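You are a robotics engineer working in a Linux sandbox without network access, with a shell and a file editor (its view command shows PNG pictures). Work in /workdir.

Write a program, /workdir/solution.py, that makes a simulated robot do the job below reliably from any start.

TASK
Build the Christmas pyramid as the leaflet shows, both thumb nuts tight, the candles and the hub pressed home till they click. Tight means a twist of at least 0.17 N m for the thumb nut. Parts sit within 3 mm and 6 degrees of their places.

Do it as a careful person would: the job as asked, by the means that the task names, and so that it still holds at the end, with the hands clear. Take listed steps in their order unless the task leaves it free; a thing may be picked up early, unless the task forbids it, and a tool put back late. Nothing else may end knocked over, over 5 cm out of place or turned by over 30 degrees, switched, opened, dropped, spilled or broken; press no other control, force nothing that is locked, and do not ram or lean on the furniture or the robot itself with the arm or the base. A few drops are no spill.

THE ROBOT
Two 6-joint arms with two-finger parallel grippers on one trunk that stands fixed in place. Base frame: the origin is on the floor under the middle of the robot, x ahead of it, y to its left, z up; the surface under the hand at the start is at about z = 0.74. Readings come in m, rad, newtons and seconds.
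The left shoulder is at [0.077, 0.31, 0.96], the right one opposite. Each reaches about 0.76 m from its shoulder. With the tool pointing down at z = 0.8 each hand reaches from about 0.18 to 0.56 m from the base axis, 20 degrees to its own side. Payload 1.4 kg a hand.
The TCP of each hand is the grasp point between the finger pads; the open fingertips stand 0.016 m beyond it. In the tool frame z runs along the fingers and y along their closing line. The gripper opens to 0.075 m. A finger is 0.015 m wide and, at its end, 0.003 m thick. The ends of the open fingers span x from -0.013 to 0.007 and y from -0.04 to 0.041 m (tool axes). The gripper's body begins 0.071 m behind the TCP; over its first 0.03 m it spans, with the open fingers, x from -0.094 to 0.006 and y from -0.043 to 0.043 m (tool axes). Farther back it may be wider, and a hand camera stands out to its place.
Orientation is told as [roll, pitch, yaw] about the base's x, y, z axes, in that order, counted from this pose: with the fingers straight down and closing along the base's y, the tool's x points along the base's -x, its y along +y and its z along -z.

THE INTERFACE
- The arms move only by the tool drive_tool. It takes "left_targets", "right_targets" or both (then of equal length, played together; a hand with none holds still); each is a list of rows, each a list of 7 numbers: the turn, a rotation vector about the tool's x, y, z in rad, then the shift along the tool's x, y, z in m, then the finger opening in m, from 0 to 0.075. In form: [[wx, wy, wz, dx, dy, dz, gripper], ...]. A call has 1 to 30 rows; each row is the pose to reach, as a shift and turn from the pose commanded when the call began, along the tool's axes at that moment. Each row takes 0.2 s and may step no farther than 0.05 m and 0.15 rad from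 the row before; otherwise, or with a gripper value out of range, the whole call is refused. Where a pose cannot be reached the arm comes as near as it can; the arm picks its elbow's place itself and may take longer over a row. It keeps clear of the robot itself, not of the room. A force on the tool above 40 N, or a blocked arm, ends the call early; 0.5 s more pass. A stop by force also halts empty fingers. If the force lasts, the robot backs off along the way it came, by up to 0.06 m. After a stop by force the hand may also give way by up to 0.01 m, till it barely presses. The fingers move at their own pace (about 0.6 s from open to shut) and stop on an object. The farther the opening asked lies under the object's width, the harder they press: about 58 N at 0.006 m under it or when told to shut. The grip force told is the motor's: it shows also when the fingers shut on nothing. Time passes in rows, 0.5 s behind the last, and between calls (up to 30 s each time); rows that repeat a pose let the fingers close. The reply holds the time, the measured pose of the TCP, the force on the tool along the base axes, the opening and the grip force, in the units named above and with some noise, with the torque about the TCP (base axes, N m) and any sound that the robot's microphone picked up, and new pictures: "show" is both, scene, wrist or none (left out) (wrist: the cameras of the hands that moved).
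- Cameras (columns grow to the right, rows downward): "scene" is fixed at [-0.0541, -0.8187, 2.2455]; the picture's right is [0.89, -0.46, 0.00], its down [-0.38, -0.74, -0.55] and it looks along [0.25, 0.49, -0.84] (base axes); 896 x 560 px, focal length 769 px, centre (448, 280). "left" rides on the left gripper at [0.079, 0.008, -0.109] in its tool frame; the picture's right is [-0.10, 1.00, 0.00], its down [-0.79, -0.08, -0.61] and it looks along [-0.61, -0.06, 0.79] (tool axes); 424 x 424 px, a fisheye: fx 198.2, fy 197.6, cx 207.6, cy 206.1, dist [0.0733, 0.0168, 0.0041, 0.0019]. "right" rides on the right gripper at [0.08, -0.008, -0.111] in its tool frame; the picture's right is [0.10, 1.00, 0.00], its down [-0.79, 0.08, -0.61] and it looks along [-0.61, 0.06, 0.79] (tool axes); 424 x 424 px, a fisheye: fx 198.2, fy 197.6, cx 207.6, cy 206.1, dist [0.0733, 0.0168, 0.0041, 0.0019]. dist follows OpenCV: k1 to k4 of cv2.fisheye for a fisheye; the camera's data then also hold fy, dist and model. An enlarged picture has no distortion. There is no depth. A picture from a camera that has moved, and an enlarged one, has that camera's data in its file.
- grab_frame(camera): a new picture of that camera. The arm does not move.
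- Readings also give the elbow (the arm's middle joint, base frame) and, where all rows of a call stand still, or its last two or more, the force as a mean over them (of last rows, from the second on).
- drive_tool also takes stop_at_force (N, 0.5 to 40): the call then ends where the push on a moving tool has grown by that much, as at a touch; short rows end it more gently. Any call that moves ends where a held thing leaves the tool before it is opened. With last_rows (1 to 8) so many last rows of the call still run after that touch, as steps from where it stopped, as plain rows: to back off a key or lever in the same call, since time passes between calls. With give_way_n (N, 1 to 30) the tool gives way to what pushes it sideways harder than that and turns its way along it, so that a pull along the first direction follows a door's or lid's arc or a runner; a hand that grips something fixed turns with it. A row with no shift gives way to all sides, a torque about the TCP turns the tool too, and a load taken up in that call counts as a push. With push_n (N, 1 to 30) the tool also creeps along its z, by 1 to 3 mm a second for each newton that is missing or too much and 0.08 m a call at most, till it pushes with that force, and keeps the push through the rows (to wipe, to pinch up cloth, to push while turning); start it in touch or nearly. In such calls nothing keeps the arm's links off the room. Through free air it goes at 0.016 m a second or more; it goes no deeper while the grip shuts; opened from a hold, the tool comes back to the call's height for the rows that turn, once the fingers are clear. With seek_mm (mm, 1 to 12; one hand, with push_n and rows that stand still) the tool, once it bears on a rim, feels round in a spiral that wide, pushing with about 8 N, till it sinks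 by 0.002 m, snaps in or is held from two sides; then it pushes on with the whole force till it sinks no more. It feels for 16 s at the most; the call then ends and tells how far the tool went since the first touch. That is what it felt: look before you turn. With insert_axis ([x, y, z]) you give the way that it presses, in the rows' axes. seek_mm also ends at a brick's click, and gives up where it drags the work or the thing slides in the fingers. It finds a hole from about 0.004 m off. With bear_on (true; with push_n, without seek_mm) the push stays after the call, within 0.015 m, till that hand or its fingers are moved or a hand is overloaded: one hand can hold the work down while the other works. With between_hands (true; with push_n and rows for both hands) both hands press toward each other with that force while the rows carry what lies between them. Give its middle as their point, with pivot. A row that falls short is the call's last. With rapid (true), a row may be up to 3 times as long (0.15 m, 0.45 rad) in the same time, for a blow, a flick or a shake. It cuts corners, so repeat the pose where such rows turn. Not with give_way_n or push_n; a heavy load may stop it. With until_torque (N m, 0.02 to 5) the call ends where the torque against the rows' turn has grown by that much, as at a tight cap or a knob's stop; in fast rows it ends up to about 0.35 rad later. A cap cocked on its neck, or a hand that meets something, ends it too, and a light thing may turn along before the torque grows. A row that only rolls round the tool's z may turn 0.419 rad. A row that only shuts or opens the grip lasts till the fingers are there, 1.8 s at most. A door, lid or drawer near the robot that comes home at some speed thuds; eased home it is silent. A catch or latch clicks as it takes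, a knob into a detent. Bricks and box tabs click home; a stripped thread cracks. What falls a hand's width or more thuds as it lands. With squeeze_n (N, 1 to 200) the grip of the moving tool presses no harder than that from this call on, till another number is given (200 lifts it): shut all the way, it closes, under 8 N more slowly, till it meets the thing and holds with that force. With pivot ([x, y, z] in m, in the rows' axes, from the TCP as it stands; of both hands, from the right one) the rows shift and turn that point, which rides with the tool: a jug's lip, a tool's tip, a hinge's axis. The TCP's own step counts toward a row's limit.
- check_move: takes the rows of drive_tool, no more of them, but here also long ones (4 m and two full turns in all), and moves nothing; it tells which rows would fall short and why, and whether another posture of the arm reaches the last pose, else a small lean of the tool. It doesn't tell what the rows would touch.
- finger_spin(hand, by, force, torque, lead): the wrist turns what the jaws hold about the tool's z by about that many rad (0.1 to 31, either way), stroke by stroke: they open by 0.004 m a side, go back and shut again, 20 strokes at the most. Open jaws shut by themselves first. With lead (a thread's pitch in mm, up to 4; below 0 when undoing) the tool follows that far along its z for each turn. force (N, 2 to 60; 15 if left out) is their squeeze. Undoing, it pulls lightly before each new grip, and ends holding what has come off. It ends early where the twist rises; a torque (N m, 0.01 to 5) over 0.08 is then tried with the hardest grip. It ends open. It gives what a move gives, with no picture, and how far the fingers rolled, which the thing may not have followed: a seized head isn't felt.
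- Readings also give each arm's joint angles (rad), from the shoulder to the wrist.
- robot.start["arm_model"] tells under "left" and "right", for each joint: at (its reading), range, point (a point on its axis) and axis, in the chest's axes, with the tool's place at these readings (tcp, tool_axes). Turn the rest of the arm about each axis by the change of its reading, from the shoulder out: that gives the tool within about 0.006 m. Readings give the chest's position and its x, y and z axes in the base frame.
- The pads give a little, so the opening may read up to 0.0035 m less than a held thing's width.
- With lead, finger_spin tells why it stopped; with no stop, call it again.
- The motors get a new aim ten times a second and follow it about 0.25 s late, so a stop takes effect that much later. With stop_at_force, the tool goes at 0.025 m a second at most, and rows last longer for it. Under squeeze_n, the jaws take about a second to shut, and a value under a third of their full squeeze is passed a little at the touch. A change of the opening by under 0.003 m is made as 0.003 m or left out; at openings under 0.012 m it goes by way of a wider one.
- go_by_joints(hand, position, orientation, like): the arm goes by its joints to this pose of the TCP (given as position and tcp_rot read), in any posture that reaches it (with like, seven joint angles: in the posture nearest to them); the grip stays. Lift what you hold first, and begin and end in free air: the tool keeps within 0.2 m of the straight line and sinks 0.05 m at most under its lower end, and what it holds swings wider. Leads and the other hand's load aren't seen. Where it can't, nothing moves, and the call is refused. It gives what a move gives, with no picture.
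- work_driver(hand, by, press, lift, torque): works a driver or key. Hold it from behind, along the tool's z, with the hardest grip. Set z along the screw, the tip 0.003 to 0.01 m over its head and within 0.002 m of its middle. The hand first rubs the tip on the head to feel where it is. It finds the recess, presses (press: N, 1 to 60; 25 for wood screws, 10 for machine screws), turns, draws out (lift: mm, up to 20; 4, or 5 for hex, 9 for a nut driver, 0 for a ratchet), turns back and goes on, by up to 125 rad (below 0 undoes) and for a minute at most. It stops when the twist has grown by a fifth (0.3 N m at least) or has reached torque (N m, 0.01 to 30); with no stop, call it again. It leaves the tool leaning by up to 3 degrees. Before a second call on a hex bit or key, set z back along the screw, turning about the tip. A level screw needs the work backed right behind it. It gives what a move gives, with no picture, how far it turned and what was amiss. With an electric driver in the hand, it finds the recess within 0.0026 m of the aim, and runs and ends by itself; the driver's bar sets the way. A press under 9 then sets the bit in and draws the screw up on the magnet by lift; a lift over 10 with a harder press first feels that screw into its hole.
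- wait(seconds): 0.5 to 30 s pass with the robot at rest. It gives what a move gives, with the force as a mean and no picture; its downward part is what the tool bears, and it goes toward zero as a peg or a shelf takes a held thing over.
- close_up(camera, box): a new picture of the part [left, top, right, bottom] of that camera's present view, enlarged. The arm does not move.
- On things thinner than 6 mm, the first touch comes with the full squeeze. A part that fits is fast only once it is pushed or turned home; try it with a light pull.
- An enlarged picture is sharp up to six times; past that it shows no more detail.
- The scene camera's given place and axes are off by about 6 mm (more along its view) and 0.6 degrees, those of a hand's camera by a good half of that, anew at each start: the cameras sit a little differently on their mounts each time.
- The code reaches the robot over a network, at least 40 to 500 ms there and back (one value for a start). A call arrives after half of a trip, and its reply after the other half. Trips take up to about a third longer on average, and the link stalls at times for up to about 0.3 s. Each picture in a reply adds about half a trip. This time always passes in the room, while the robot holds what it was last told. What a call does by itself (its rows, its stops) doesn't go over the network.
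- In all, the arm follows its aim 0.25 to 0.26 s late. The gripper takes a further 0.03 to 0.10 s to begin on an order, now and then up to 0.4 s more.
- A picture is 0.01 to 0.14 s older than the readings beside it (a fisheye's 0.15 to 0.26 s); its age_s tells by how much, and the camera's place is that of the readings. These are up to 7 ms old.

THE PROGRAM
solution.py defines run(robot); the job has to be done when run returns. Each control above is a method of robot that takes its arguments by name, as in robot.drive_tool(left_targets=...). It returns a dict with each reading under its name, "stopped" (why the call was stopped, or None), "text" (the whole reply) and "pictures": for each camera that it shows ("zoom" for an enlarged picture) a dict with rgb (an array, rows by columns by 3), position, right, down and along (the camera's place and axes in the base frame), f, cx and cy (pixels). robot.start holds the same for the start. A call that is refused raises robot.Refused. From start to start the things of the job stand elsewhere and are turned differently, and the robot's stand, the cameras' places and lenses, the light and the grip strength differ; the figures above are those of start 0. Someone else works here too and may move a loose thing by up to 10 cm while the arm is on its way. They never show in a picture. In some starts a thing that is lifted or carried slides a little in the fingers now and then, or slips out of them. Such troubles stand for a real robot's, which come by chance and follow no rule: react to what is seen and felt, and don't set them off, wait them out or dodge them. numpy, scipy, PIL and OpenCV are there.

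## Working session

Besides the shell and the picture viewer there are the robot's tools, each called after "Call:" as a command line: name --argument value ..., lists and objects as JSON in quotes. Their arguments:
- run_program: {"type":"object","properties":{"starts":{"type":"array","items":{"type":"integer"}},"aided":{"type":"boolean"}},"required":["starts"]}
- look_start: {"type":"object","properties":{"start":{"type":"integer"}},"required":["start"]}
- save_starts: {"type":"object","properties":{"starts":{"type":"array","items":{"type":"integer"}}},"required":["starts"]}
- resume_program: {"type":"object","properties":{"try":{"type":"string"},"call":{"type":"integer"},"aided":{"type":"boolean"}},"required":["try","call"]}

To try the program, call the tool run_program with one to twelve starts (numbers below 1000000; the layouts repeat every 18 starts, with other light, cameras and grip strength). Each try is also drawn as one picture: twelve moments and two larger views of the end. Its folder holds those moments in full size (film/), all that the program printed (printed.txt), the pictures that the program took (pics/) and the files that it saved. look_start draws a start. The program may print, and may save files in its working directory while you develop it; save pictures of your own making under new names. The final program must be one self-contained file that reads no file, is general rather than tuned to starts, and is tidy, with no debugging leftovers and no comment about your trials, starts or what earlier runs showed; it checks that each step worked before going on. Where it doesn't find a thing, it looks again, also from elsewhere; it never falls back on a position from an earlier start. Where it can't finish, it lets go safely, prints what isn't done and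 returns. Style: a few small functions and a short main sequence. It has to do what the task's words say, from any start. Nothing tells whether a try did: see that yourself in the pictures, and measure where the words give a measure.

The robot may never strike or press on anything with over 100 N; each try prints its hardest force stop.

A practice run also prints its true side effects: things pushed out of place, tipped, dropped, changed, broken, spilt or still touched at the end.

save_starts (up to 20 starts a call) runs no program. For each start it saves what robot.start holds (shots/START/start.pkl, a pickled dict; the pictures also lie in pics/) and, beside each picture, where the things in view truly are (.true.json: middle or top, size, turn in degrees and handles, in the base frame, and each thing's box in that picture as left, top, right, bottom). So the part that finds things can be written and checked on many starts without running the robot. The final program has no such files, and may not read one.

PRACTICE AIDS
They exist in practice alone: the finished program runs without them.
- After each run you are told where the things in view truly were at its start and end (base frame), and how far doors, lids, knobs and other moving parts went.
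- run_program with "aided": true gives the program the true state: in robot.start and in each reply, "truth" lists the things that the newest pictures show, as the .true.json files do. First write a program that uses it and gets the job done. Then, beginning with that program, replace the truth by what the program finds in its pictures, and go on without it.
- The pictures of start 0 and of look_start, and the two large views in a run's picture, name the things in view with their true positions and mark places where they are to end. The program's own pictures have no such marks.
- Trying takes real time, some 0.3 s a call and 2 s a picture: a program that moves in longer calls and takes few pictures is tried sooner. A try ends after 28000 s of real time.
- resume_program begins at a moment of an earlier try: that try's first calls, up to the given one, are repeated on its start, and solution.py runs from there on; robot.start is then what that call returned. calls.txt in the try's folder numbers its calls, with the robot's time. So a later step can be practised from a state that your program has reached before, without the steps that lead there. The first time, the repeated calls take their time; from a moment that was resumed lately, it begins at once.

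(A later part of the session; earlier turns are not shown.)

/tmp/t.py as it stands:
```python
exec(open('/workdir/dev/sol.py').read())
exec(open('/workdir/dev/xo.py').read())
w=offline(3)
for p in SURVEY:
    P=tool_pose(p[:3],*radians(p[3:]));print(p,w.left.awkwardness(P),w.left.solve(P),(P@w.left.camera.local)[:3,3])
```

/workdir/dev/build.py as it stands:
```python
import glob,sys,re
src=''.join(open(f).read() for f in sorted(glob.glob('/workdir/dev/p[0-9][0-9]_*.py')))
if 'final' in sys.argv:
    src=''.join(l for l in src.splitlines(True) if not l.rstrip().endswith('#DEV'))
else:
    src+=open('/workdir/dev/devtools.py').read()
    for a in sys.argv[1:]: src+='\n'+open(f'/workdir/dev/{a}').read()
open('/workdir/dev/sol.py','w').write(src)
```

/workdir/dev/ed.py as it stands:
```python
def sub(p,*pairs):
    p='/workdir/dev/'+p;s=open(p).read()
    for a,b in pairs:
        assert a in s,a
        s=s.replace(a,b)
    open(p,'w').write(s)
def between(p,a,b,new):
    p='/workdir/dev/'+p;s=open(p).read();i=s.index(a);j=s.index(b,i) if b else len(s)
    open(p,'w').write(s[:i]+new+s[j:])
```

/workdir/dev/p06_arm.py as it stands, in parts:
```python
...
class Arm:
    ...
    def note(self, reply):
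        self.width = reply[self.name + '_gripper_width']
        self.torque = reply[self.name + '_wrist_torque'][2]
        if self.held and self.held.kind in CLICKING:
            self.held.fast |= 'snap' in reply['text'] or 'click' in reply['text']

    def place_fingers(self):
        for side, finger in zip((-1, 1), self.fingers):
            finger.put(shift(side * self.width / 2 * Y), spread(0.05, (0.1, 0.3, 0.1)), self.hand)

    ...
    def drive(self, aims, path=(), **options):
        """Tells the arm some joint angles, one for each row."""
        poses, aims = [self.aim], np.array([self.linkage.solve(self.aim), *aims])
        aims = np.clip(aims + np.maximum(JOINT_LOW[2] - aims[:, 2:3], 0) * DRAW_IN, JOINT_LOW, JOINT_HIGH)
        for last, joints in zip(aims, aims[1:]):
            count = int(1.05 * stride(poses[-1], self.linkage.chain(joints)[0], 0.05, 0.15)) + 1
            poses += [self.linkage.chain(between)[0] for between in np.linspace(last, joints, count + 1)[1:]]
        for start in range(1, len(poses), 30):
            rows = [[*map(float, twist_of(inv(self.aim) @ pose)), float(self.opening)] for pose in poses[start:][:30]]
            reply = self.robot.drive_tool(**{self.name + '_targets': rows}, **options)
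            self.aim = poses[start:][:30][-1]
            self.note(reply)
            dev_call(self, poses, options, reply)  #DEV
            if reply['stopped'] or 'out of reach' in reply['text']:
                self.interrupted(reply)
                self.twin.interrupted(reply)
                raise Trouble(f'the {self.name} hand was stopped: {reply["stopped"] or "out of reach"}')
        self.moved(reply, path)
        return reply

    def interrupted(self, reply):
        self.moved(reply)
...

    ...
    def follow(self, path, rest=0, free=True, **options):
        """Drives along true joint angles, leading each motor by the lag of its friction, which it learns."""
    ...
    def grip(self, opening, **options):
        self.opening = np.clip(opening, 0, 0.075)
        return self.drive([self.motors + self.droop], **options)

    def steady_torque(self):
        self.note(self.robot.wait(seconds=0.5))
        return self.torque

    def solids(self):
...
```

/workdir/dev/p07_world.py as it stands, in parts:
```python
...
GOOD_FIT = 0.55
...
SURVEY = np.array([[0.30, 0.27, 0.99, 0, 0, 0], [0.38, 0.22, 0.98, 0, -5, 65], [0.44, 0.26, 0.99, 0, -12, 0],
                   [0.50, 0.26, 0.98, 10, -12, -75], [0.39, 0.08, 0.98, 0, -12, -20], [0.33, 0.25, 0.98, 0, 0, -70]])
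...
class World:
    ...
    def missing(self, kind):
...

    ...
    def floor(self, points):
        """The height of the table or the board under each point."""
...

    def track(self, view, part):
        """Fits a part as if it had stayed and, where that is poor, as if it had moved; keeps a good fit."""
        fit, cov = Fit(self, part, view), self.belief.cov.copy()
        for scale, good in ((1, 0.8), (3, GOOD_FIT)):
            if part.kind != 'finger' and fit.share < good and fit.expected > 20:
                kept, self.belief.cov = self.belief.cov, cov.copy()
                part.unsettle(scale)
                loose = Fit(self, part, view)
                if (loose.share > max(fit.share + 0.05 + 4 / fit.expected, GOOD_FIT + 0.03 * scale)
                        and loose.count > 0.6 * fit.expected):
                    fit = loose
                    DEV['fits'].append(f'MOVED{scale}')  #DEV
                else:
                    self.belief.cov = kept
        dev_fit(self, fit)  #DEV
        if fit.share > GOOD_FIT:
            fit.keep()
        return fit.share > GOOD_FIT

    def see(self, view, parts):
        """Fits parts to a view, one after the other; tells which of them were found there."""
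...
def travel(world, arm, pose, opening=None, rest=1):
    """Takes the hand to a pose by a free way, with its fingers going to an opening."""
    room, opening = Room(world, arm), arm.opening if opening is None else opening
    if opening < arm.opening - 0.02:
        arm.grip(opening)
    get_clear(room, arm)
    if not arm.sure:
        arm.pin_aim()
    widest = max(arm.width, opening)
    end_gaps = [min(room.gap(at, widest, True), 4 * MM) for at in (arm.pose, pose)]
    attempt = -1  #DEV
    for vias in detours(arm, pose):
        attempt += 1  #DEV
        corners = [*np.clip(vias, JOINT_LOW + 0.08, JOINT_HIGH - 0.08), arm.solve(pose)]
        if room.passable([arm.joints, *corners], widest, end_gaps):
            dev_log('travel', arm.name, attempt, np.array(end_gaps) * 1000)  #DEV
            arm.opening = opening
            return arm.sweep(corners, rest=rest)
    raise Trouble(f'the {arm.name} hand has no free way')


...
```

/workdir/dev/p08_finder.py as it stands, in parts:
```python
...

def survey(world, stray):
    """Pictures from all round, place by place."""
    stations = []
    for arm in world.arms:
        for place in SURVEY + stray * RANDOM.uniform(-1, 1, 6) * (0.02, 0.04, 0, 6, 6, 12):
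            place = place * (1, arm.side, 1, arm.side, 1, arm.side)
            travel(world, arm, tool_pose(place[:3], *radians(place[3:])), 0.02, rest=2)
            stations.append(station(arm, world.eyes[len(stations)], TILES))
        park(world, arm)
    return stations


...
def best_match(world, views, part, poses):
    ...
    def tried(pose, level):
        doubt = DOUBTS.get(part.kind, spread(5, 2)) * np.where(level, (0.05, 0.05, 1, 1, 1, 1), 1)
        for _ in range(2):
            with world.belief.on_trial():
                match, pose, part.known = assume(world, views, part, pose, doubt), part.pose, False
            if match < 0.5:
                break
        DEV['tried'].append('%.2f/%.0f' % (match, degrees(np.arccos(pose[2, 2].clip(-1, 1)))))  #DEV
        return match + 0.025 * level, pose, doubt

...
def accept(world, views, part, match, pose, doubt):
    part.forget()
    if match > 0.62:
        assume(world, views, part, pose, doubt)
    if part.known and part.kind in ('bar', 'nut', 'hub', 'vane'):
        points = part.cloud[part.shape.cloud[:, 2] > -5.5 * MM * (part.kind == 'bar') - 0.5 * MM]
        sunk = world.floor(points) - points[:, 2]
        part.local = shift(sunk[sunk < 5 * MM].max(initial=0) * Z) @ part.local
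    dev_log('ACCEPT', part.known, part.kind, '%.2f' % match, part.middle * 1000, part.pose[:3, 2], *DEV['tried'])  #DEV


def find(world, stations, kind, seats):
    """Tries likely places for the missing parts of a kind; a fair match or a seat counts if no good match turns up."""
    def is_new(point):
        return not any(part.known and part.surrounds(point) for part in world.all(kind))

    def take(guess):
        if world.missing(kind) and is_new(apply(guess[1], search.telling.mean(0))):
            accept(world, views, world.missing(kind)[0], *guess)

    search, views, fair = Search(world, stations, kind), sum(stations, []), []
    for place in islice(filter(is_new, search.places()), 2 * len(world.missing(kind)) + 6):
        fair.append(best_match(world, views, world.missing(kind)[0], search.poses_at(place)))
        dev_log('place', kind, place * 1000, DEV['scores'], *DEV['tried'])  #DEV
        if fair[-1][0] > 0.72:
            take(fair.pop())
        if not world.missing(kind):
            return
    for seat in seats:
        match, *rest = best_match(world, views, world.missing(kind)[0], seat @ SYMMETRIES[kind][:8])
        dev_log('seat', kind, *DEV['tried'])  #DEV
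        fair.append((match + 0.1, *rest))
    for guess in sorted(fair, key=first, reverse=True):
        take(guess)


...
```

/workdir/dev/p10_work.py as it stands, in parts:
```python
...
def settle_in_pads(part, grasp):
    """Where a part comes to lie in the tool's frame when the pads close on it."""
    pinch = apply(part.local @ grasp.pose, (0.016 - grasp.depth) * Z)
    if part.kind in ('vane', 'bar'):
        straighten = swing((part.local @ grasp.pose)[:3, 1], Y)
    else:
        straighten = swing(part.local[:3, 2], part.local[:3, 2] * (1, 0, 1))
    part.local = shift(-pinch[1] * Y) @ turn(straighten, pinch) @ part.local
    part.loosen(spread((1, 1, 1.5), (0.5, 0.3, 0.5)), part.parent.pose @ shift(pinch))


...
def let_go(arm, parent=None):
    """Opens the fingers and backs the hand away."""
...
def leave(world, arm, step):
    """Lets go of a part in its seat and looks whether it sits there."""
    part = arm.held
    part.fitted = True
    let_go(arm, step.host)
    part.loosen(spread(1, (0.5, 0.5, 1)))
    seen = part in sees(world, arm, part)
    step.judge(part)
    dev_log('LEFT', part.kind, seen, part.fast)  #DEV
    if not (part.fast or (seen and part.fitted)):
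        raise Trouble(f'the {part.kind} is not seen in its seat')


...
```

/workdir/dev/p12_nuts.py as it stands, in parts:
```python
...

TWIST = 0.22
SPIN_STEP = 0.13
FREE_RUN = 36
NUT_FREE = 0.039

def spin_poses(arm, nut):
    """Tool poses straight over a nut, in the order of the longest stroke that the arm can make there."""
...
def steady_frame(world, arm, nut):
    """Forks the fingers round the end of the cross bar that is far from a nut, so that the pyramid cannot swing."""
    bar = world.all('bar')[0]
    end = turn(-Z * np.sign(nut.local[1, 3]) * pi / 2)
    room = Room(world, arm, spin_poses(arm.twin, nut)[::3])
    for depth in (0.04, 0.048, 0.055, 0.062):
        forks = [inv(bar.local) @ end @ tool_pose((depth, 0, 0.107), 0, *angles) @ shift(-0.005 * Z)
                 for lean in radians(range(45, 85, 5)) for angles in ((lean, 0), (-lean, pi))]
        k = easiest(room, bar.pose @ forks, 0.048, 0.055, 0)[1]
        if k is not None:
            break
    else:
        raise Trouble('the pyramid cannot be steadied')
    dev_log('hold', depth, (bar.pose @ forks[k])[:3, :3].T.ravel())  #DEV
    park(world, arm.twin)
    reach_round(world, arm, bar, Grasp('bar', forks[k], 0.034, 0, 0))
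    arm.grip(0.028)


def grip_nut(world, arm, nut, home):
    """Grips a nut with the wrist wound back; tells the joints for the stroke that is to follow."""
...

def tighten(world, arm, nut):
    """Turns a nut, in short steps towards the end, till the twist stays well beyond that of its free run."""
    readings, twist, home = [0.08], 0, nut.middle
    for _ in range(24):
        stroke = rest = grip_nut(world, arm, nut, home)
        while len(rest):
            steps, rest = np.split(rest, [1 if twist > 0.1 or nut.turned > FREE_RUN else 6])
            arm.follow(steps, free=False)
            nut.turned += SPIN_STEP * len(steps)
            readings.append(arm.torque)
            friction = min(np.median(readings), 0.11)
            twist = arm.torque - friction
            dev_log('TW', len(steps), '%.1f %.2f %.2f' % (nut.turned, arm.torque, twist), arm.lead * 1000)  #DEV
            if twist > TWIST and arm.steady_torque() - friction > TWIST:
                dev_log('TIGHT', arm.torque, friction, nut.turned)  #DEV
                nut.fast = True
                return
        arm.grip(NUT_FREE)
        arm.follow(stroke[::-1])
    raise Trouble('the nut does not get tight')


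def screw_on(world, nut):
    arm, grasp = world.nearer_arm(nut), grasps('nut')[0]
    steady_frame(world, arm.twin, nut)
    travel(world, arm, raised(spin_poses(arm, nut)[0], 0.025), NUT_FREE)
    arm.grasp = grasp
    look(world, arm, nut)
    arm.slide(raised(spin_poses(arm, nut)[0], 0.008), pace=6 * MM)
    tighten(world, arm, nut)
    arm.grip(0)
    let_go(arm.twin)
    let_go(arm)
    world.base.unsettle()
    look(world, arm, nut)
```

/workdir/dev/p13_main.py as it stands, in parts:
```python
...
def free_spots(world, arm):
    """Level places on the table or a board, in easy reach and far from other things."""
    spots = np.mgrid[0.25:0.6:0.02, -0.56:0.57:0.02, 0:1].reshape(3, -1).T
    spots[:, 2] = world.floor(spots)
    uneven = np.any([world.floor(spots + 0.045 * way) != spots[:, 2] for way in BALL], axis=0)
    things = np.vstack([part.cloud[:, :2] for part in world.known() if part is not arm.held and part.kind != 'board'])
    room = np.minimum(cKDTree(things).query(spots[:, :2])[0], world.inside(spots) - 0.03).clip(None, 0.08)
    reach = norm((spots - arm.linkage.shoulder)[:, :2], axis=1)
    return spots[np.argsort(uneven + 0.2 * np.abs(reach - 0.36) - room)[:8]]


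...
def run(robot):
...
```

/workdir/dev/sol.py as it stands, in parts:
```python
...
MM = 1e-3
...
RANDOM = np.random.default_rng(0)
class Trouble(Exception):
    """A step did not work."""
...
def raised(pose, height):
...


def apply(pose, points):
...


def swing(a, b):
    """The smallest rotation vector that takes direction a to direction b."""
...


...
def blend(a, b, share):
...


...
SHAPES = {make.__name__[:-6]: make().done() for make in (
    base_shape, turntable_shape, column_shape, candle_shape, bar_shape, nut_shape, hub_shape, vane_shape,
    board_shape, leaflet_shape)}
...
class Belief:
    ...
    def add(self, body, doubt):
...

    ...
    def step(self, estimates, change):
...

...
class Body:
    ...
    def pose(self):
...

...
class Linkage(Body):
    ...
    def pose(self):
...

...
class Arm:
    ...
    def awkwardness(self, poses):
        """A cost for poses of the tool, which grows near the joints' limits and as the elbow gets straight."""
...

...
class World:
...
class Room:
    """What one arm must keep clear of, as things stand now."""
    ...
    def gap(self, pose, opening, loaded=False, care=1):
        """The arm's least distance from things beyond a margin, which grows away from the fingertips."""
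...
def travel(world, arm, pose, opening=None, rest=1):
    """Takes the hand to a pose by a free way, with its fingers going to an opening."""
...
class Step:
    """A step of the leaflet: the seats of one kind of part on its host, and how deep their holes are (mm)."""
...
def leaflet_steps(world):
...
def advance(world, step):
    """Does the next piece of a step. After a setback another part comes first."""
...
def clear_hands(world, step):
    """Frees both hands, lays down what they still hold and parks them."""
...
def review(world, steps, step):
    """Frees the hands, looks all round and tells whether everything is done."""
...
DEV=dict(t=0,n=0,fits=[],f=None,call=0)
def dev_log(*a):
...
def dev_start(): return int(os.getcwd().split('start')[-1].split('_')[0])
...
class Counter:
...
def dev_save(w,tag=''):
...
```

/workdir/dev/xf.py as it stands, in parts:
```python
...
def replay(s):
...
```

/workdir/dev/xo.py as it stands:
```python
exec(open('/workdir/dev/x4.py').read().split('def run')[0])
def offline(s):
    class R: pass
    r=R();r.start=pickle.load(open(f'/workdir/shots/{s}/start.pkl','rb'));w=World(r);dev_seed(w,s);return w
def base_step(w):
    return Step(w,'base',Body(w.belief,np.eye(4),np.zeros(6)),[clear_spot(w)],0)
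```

View /tmp/m.png

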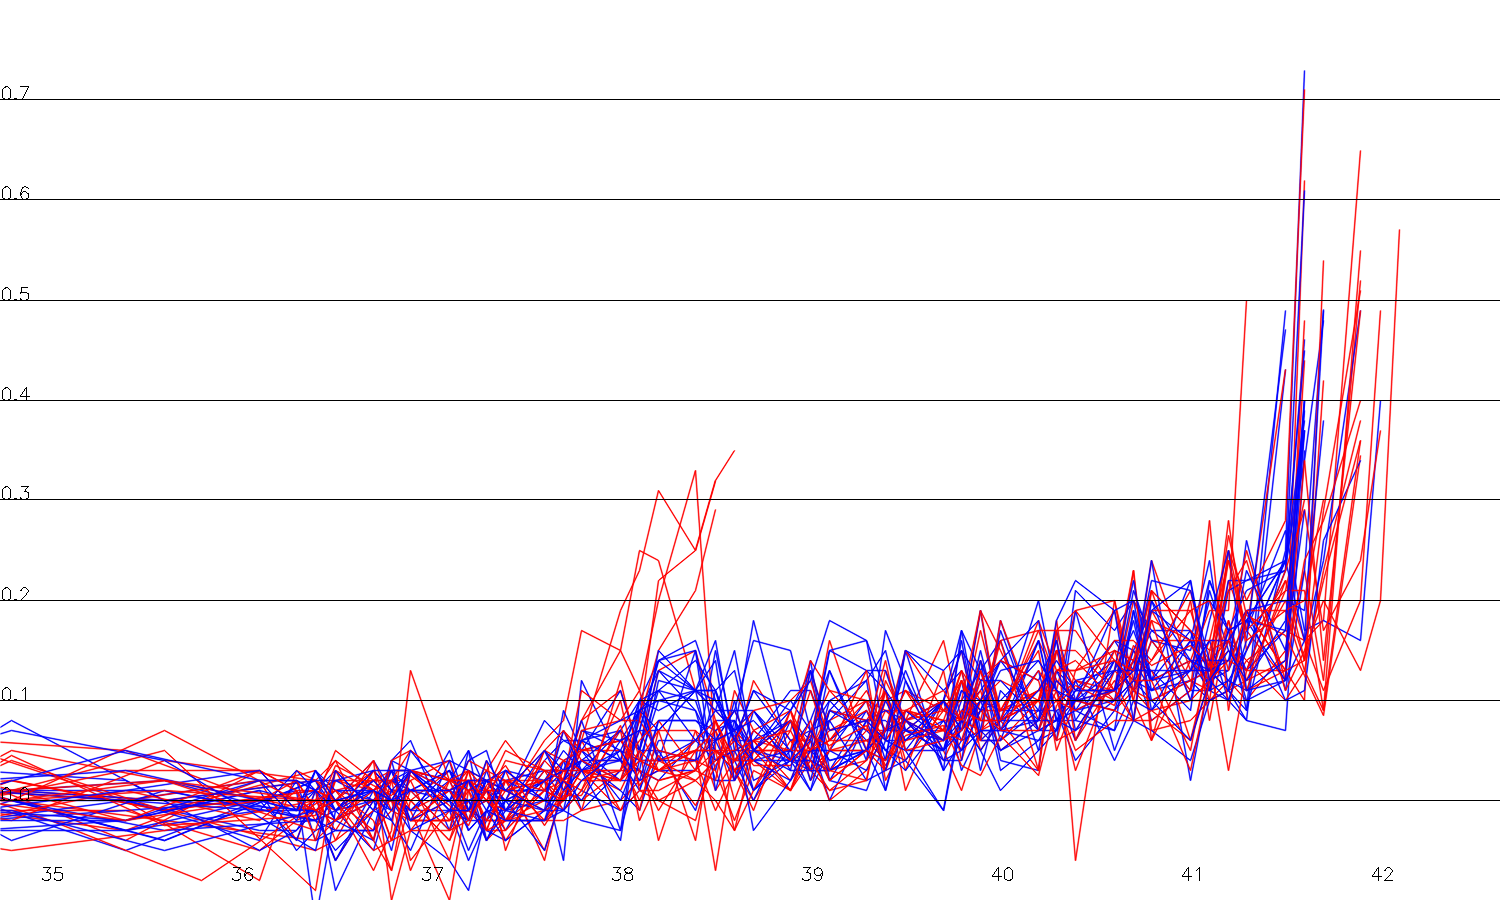

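```bash
cd /workdir/dev
cat > /tmp/e4.py <<'E'
from ed import *
sub('p06_arm.py',
("""                self.twin.interrupted(reply)
                raise""","""                self.twin.interrupted(reply)
                if any(f'{arm.name} hand): the held thing' in reply['text'] and not arm.held for arm in (self, self.twin)):
                    return self.drive(aims[norm(aims - self.motors, axis=1).argmin():], **options)
                raise"""),
('''        """Tells the arm some joint angles, one for each row."""''',
 '''        """Tells the arm some joint angles, one for each row. It goes on if a hand that carries nothing lost touch."""'''),
("""        self.opening = np.clip(opening, 0, 0.075)
        return self.drive([self.motors + self.droop], **options)

    def steady_torque(self):
        self.note(self.robot.wait(seconds=0.5))
        return self.torque
""",'''        """Eases the arm where it is, and moves the fingers till they are there or hold something."""
        self.opening = np.clip(opening, 0, 0.075)
        for _ in range(3):
            reply = self.drive([self.motors + self.droop], **options)
            if abs(self.width - self.opening) < 3 * MM or reply[self.name + '_gripper_force'] > 10:
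                break

    def rest(self):
        self.note(self.robot.wait(seconds=0.5))
        self.place_fingers()
'''))
sub('p07_world.py',
("""        return fit.share > GOOD_FIT

    def see""","""        return fit.share > GOOD_FIT - 0.1 * (part in (self.left.held, self.right.held))

    def see"""),
("""    def track(self""",'''    def sunk(self, kind, pose):
        """How deep each point of a loose part would lie in the table or a board, but for those that go in holes."""
        cloud = SHAPES[kind].cloud
        points = apply(pose, cloud[cloud[:, 2] > -0.5 * MM] if kind == 'vane' else cloud)
        return (self.floor(points) - points[:, 2]) * (kind in ('bar', 'nut', 'hub', 'vane'))

    def track(self'''))
sub('p08_finder.py',
("""        arm.grip(opening)
        tips""","""        arm.grip(opening)
        arm.rest()
        tips"""),
("""def survey(world, stray):
    \"\"\"Pictures from all round, place by place.\"\"\"
    stations = []
    for arm in world.arms:
        for place in SURVEY + stray * RANDOM.uniform(-1, 1, 6) * (0.02, 0.04, 0, 6, 6, 12):
""","""def survey(world, outward):
    \"\"\"Pictures from all round, place by place; each time from other places, and some of them farther out.\"\"\"
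    stations, stray = [], (world.rim is not None) * np.array([0.02, 0.04, 0, 6, 6, 12])
    for arm in world.arms:
        for place in SURVEY + RANDOM.uniform(-stray, stray):
            place[1] += RANDOM.uniform(0, outward)
"""),
("""        return match + 0.025 * level, pose, doubt""","""        return match + 0.025 * level - np.mean(world.sunk(part.kind, pose) > 6 * MM), pose, doubt"""),
("""    if part.known and part.kind in ('bar', 'nut', 'hub', 'vane'):
        points = part.cloud[part.shape.cloud[:, 2] > -5.5 * MM * (part.kind == 'bar') - 0.5 * MM]
        sunk = world.floor(points) - points[:, 2]
""","""        sunk = world.sunk(part.kind, part.pose)
"""),
("2 * len(world.missing(kind)) + 6","2 * len(world.missing(kind)) + 9"),
("""    for _ in range(2):
        stations = survey(world, world.rim is not None)""","""    for outward in (0, 0.2):
        stations = survey(world, outward)"""))
sub('p10_work.py',
("""    else:
        straighten = swing(part.local[:3, 2], part.local[:3, 2] * (1, 0, 1))
""","""    else:
        axis = part.local[:3, 2]
        straighten = swing(axis, axis * (1, 0, 1)) if abs(axis[1]) < 0.4 else 0 * axis
"""),
("    part.fitted = True\n    let_go(arm, step.host)","    part.fitted, part.turned = True, 0\n    let_go(arm, step.host)"))
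sub('p12_nuts.py',
("""TWIST = 0.22
SPIN_STEP = 0.13
FREE_RUN = 36
""","""# The collar rubs on the bar before the nut is home, so the twist asked for lies well over the task's 0.17 N m.
TWIST = 0.42
SPIN_STEP = 0.065
FREE_RUN = 6.3 * 2 * pi
"""),
("spin_poses(arm.twin, nut)[::3]","spin_poses(arm.twin, nut)[::6]"))
between('p12_nuts.py','def tighten','def screw_on','''def tighten(world, arm, nut):
    """Turns a nut, in short steps towards the end, till the twist stays well beyond that of its free run."""
    readings, twist, home = [0.08], 0, nut.middle
    for _ in range(24):
        stroke = rest = grip_nut(world, arm, nut, home)
        while len(rest):
            steps, rest = np.split(rest, [1 if twist > 0.2 or nut.turned > FREE_RUN else 12])
            arm.follow(steps[::-2][::-1], free=False)
            nut.turned += SPIN_STEP * len(steps)
            readings.append(arm.torque)
            friction = min(np.median(readings), 0.11)
            if arm.torque - friction > TWIST:
                arm.rest()
            twist = arm.torque - friction
            dev_log('TW', len(steps), '%.2f %.2f %.2f' % (nut.turned, arm.torque, twist), arm.lead * 1000)  #DEV
            if twist > (TWIST if nut.turned > FREE_RUN else 1.5 * TWIST):
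                dev_log('TIGHT', arm.torque, friction, nut.turned)  #DEV
                nut.fast = True
                return
        arm.grip(NUT_FREE)
        arm.follow(stroke[::2][::-1])
    raise Trouble('the nut does not get tight')


''')
sub('p13_main.py',
("uneven + 0.2 * np.abs(reach - 0.36) - room","uneven + 0.2 * np.abs(reach - 0.36) + 0.3 * np.maximum(np.abs(spots[:, 1]), 0.34) - room"))
E
export PYTHONPATH=$PYTHONPATH:/workdir/dev; python3 /tmp/e4.py && python3 build.py && grep -n "steady_torque\|\.grip(" p*.py | grep -v "^p06" ; cat xf.py; cat /tmp/f/t.py
```

```text
p07_world.py:145:        arm.grip(opening)
p08_finder.py:16:        arm.grip(opening)
p10_work.py:103:    arm.grip(0, squeeze_n=force)
p10_work.py:140:    arm.grip(max(arm.grasp.ajar, arm.opening))
p11_regrasp.py:38:    arm.grip(grasp.width + 3.5 * MM)
p12_nuts.py:37:    arm.grip(0.028)
p12_nuts.py:72:        arm.grip(NUT_FREE)
p12_nuts.py:85:    arm.grip(0)
exec(open('/workdir/dev/sol.py').read())
import glob
class Fake:
    def __init__(s,path): s.start,s.log=pickle.load(open(path,'rb'));s.i=0;s.log+=[[e for e in s.log if 'right_targets' in e[1]][0]]*3
    def __getattr__(s,k):
        def f(**a):
            while s.log[s.i][0]!=k: s.i+=1
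            s.i+=1;return s.log[s.i-1][2]
        return f
def replay(s):
    DEV['quiet']=1
    w=World(Fake(sorted(glob.glob(f'/workdir/runs/*_start{s}/replies.pkl'))[-1]))
    for arm in w.arms: park(w,arm);find_fingers(w,arm)
    return w,survey(w,0)
def sheet(w,stations,idx,name='/tmp/m.png',cols=4):
    V=[v for s in stations for v in s];S=[p.solid for p in w.known()]
    ims=[dev_draw(V[i],S) for i in idx];cv2.imwrite(name,np.vstack([np.hstack(ims[k:k+cols]) for k in range(0,len(ims),cols)]))
def stock(w,S):
    for kind in KIT:
        t=time.time()
        if kind in FLAT: w.rim=table_rim([x[0] for x in S])
        find(w,S,kind,[])
        dev_log('TIME',kind,'%.1f'%(time.time()-t))
def report(w,s):
    T=[t for t in dev_truth(s) if t['name'] in KIND];A=[];B=[]
    for t in T:
        c=[p for p in w.known() if p.kind==KIND[t['name']]]
        if c:
            p=min(c,key=lambda p:norm(p.middle-t['centre']))
            if norm(p.middle-t['centre'])<.03 and t['tilt']==0: A.append(t['centre']);B.append(p.middle)
    A,B=np.array(A),np.array(B);a,b=(A-A.mean(0))@(1,1j,0),(B-B.mean(0))@(1,1j,0);G=shift(A.mean(0)*(1,1,0))@turn(Z*np.angle((a*b.conj()).sum()))@shift(-B.mean(0)*(1,1,0));out=[];E=[]
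    for t in T:
        c=[p for p in w.known() if p.kind==KIND[t['name']]]
        if not c: out.append('%s MISSING'%t['name']);continue
        p=min(c,key=lambda p:norm(apply(G,p.middle)-t['centre']));d=(apply(G,p.middle)-t['centre'])*1000;P=G@p.pose
        tilt=degrees(np.arccos(np.clip(P[2,2],-1,1)));yaw=degrees(np.arctan2(P[1,0],P[0,0]))
        if p.kind in('bar','column'): tilt=min(tilt,180-tilt)
        per=dict(vane=360,bar=180,hub=60,turntable=120,base=180).get(p.kind,1);dy=(yaw-t['yaw']-dict(base=90,turntable=30).get(p.kind,0)+per/2)%per-per/2
        E.append(norm(d))
        if norm(d)>4 or abs(tilt-t['tilt'])>7 or abs(dy)>5: out.append('%s %s d %s tilt %.0f/%.0f dyaw %.0f'%(p.kind,np.array(t['centre'][:2])*1000,d.round(0),tilt,t['tilt'],dy))
    print('start',s,'median %.1f'%np.median(E),'unknown',[p.kind for p in w.parts if not p.known],*['\n    '+o for o in out],flush=True)
exec(open('/workdir/dev/xf.py').read())
import sys
for s in map(int,sys.argv[1:]):
    t=time.time();w,S=replay(s);dev_log('START',s);stock(w,S);report(w,s)
    DEV['call']=s;dev_save(w);os.rename('w%04d.pkl'%s,'/tmp/f/w%02d.pkl'%(s%18))
```

```bash
cd /workdir/dev; cat > x11.py <<'E'

# ---- experiment: deliberate drops
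_rng=np.random.default_rng(dev_start());_A=dev_start()%2==0
DROPS=dict(turntable=1,candle=2,column=1,bar=1,nut=1) if _A else dict(hub=2,vane=4)
SKIP={'hub','vane'} if _A else {'candle','nut'}
_done=Step.done;Step.done=property(lambda s:s.kind in SKIP or _done.fget(s))
_put=put
def put(world,arm,step,goal):
    part=arm.held
    if DROPS.get(step.kind,0)>0 and not getattr(part,'dropped',0)>=1+(step.kind=='hub'):
        DROPS[step.kind]-=1;part.dropped=getattr(part,'dropped',0)+1;step.tries-=1
        target=raised(step.host.pose@goal@inv(part.local),step.rise);room=Room(world,arm)
        for _ in range(30):
            share=_rng.uniform(0,.6);pose=raised(blend(arm.pose,target,share),_rng.uniform(0,.04))
            if room.gap(pose,arm.width+.02,True)>.003 and arm.awkwardness(pose)<np.inf: travel(world,arm,pose);break
        dev_log('DROP',part.kind,part.middle*1000)
        arm.grip(arm.width+.02);arm.rest()
        raise Trouble('test drop of '+part.kind)
    return _put(world,arm,step,goal)
def run(robot):
    robot=Counter(robot);world=World(robot);steps=leaflet_steps(world);step=steps[0]
    for _ in range(22):
        if step.tries>3: SKIP.add(step.kind);print('GIVE UP',step.kind);dev_log('GIVE UP',step.kind);step=steps[0];step.tries=0
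        if DEV['t']>3300: print('OUT OF TIME');break
        try:
            if review(world,steps,step): break
            for step in steps:
                while not step.done:
                    advance(world,step);dev_save(world,step.kind)
            break
        except Exception as trouble:
            if 'test drop' not in str(trouble): print(f'{DEV["t"]:.0f} Setback: {trouble}.')
            dev_log('TROUBLE',trouble,'' if isinstance(trouble,(Trouble,robot.Refused)) else __import__('traceback').format_exc())
            for arm in world.arms: arm.mishaps+=[arm.pose]*bool(arm.grasp and 'test drop' not in str(trouble))
        step.tries+=1
    with suppress(Trouble,robot.Refused): clear_hands(world,step)
    print('undone',[s.kind for s in steps if not _done.fget(s)])
E
python3 build.py x11.py && cp sol.py ../solution.py; python3 build.py; cd /tmp/f; sed -i 's/survey(w,0)/survey(w,0)/' /workdir/dev/xf.py; export PYTHONPATH=$PYTHONPATH:/workdir/dev; mkdir -p A B; (cd A; timeout 500 python3 ../t.py 6 13 > ../a.txt 2>&1) & (cd B; timeout 500 python3 ../t.py 16 7 > ../b.txt 2>&1); wait; cat a.txt b.txt
```

```text
Traceback (most recent call last):
  File "/tmp/f/A/../t.py", line 4, in <module>
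    t=time.time();w,S=replay(s);dev_log('START',s);stock(w,S);report(w,s)
                      ~~~~~~^^^
  File "<string>", line 13, in replay
  File "<string>", line 1156, in find_fingers
  File "<string>", line 939, in rest
  File "<string>", line 7, in f
IndexError: list index out of range
Traceback (most recent call last):
  File "/tmp/f/B/../t.py", line 4, in <module>
    t=time.time();w,S=replay(s);dev_log('START',s);stock(w,S);report(w,s)
                      ~~~~~~^^^
  File "<string>", line 13, in replay
  File "<string>", line 1156, in find_fingers
  File "<string>", line 939, in rest
  File "<string>", line 7, in f
IndexError: list index out of range
```

```bash
cd /workdir/dev; python3 - <<'E'
from ed import *
sub('xf.py',("def replay(s):\n","def _grip(s,opening): s.opening=opening;s.drive([s.motors+s.droop])\ndef replay(s):\n    Arm.rest=lambda s:None;Arm.grip=_grip\n"))
E
cd /tmp/f; export PYTHONPATH=$PYTHONPATH:/workdir/dev; (cd A; timeout 550 python3 ../t.py 6 13 2 9 > ../a.txt 2>&1) & (cd B; timeout 550 python3 ../t.py 16 7 4 17 > ../b.txt 2>&1); wait; cat a.txt b.txt
```

```text
start 6 median 2.0 unknown [] 
    nut [632.   4.] d [ 2. -1.  1.] tilt 2/180 dyaw 0 
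    nut [ 672. -142.] d [ 3. -1.  2.] tilt 118/90 dyaw 0
start 13 median 2.3 unknown [] 
    nut [ 488. -153.] d [ 1. -0.  1.] tilt 3/90 dyaw -0 
    hub [ 519. -417.] d [ 2. -4.  1.] tilt 0/0 dyaw -1
start 2 median 1.6 unknown []
start 9 median 1.8 unknown []
start 16 median 2.1 unknown [] 
    vane [516. -92.] d [-0. -2.  1.] tilt 7/0 dyaw -0 
    nut [679. -63.] d [ 0. -1. -0.] tilt 1/90 dyaw -0
start 7 median 1.5 unknown [] 
    nut [ 565. -381.] d [ 2. -3. -0.] tilt 4/90 dyaw -0
start 4 median 1.4 unknown [] 
    bar [335. 380.] d [-1.  2.  0.] tilt 0/180 dyaw 0
start 17 median 1.6 unknown [] 
    nut [ 585. -103.] d [ 2. -0. -0.] tilt 2/137 dyaw -0
```

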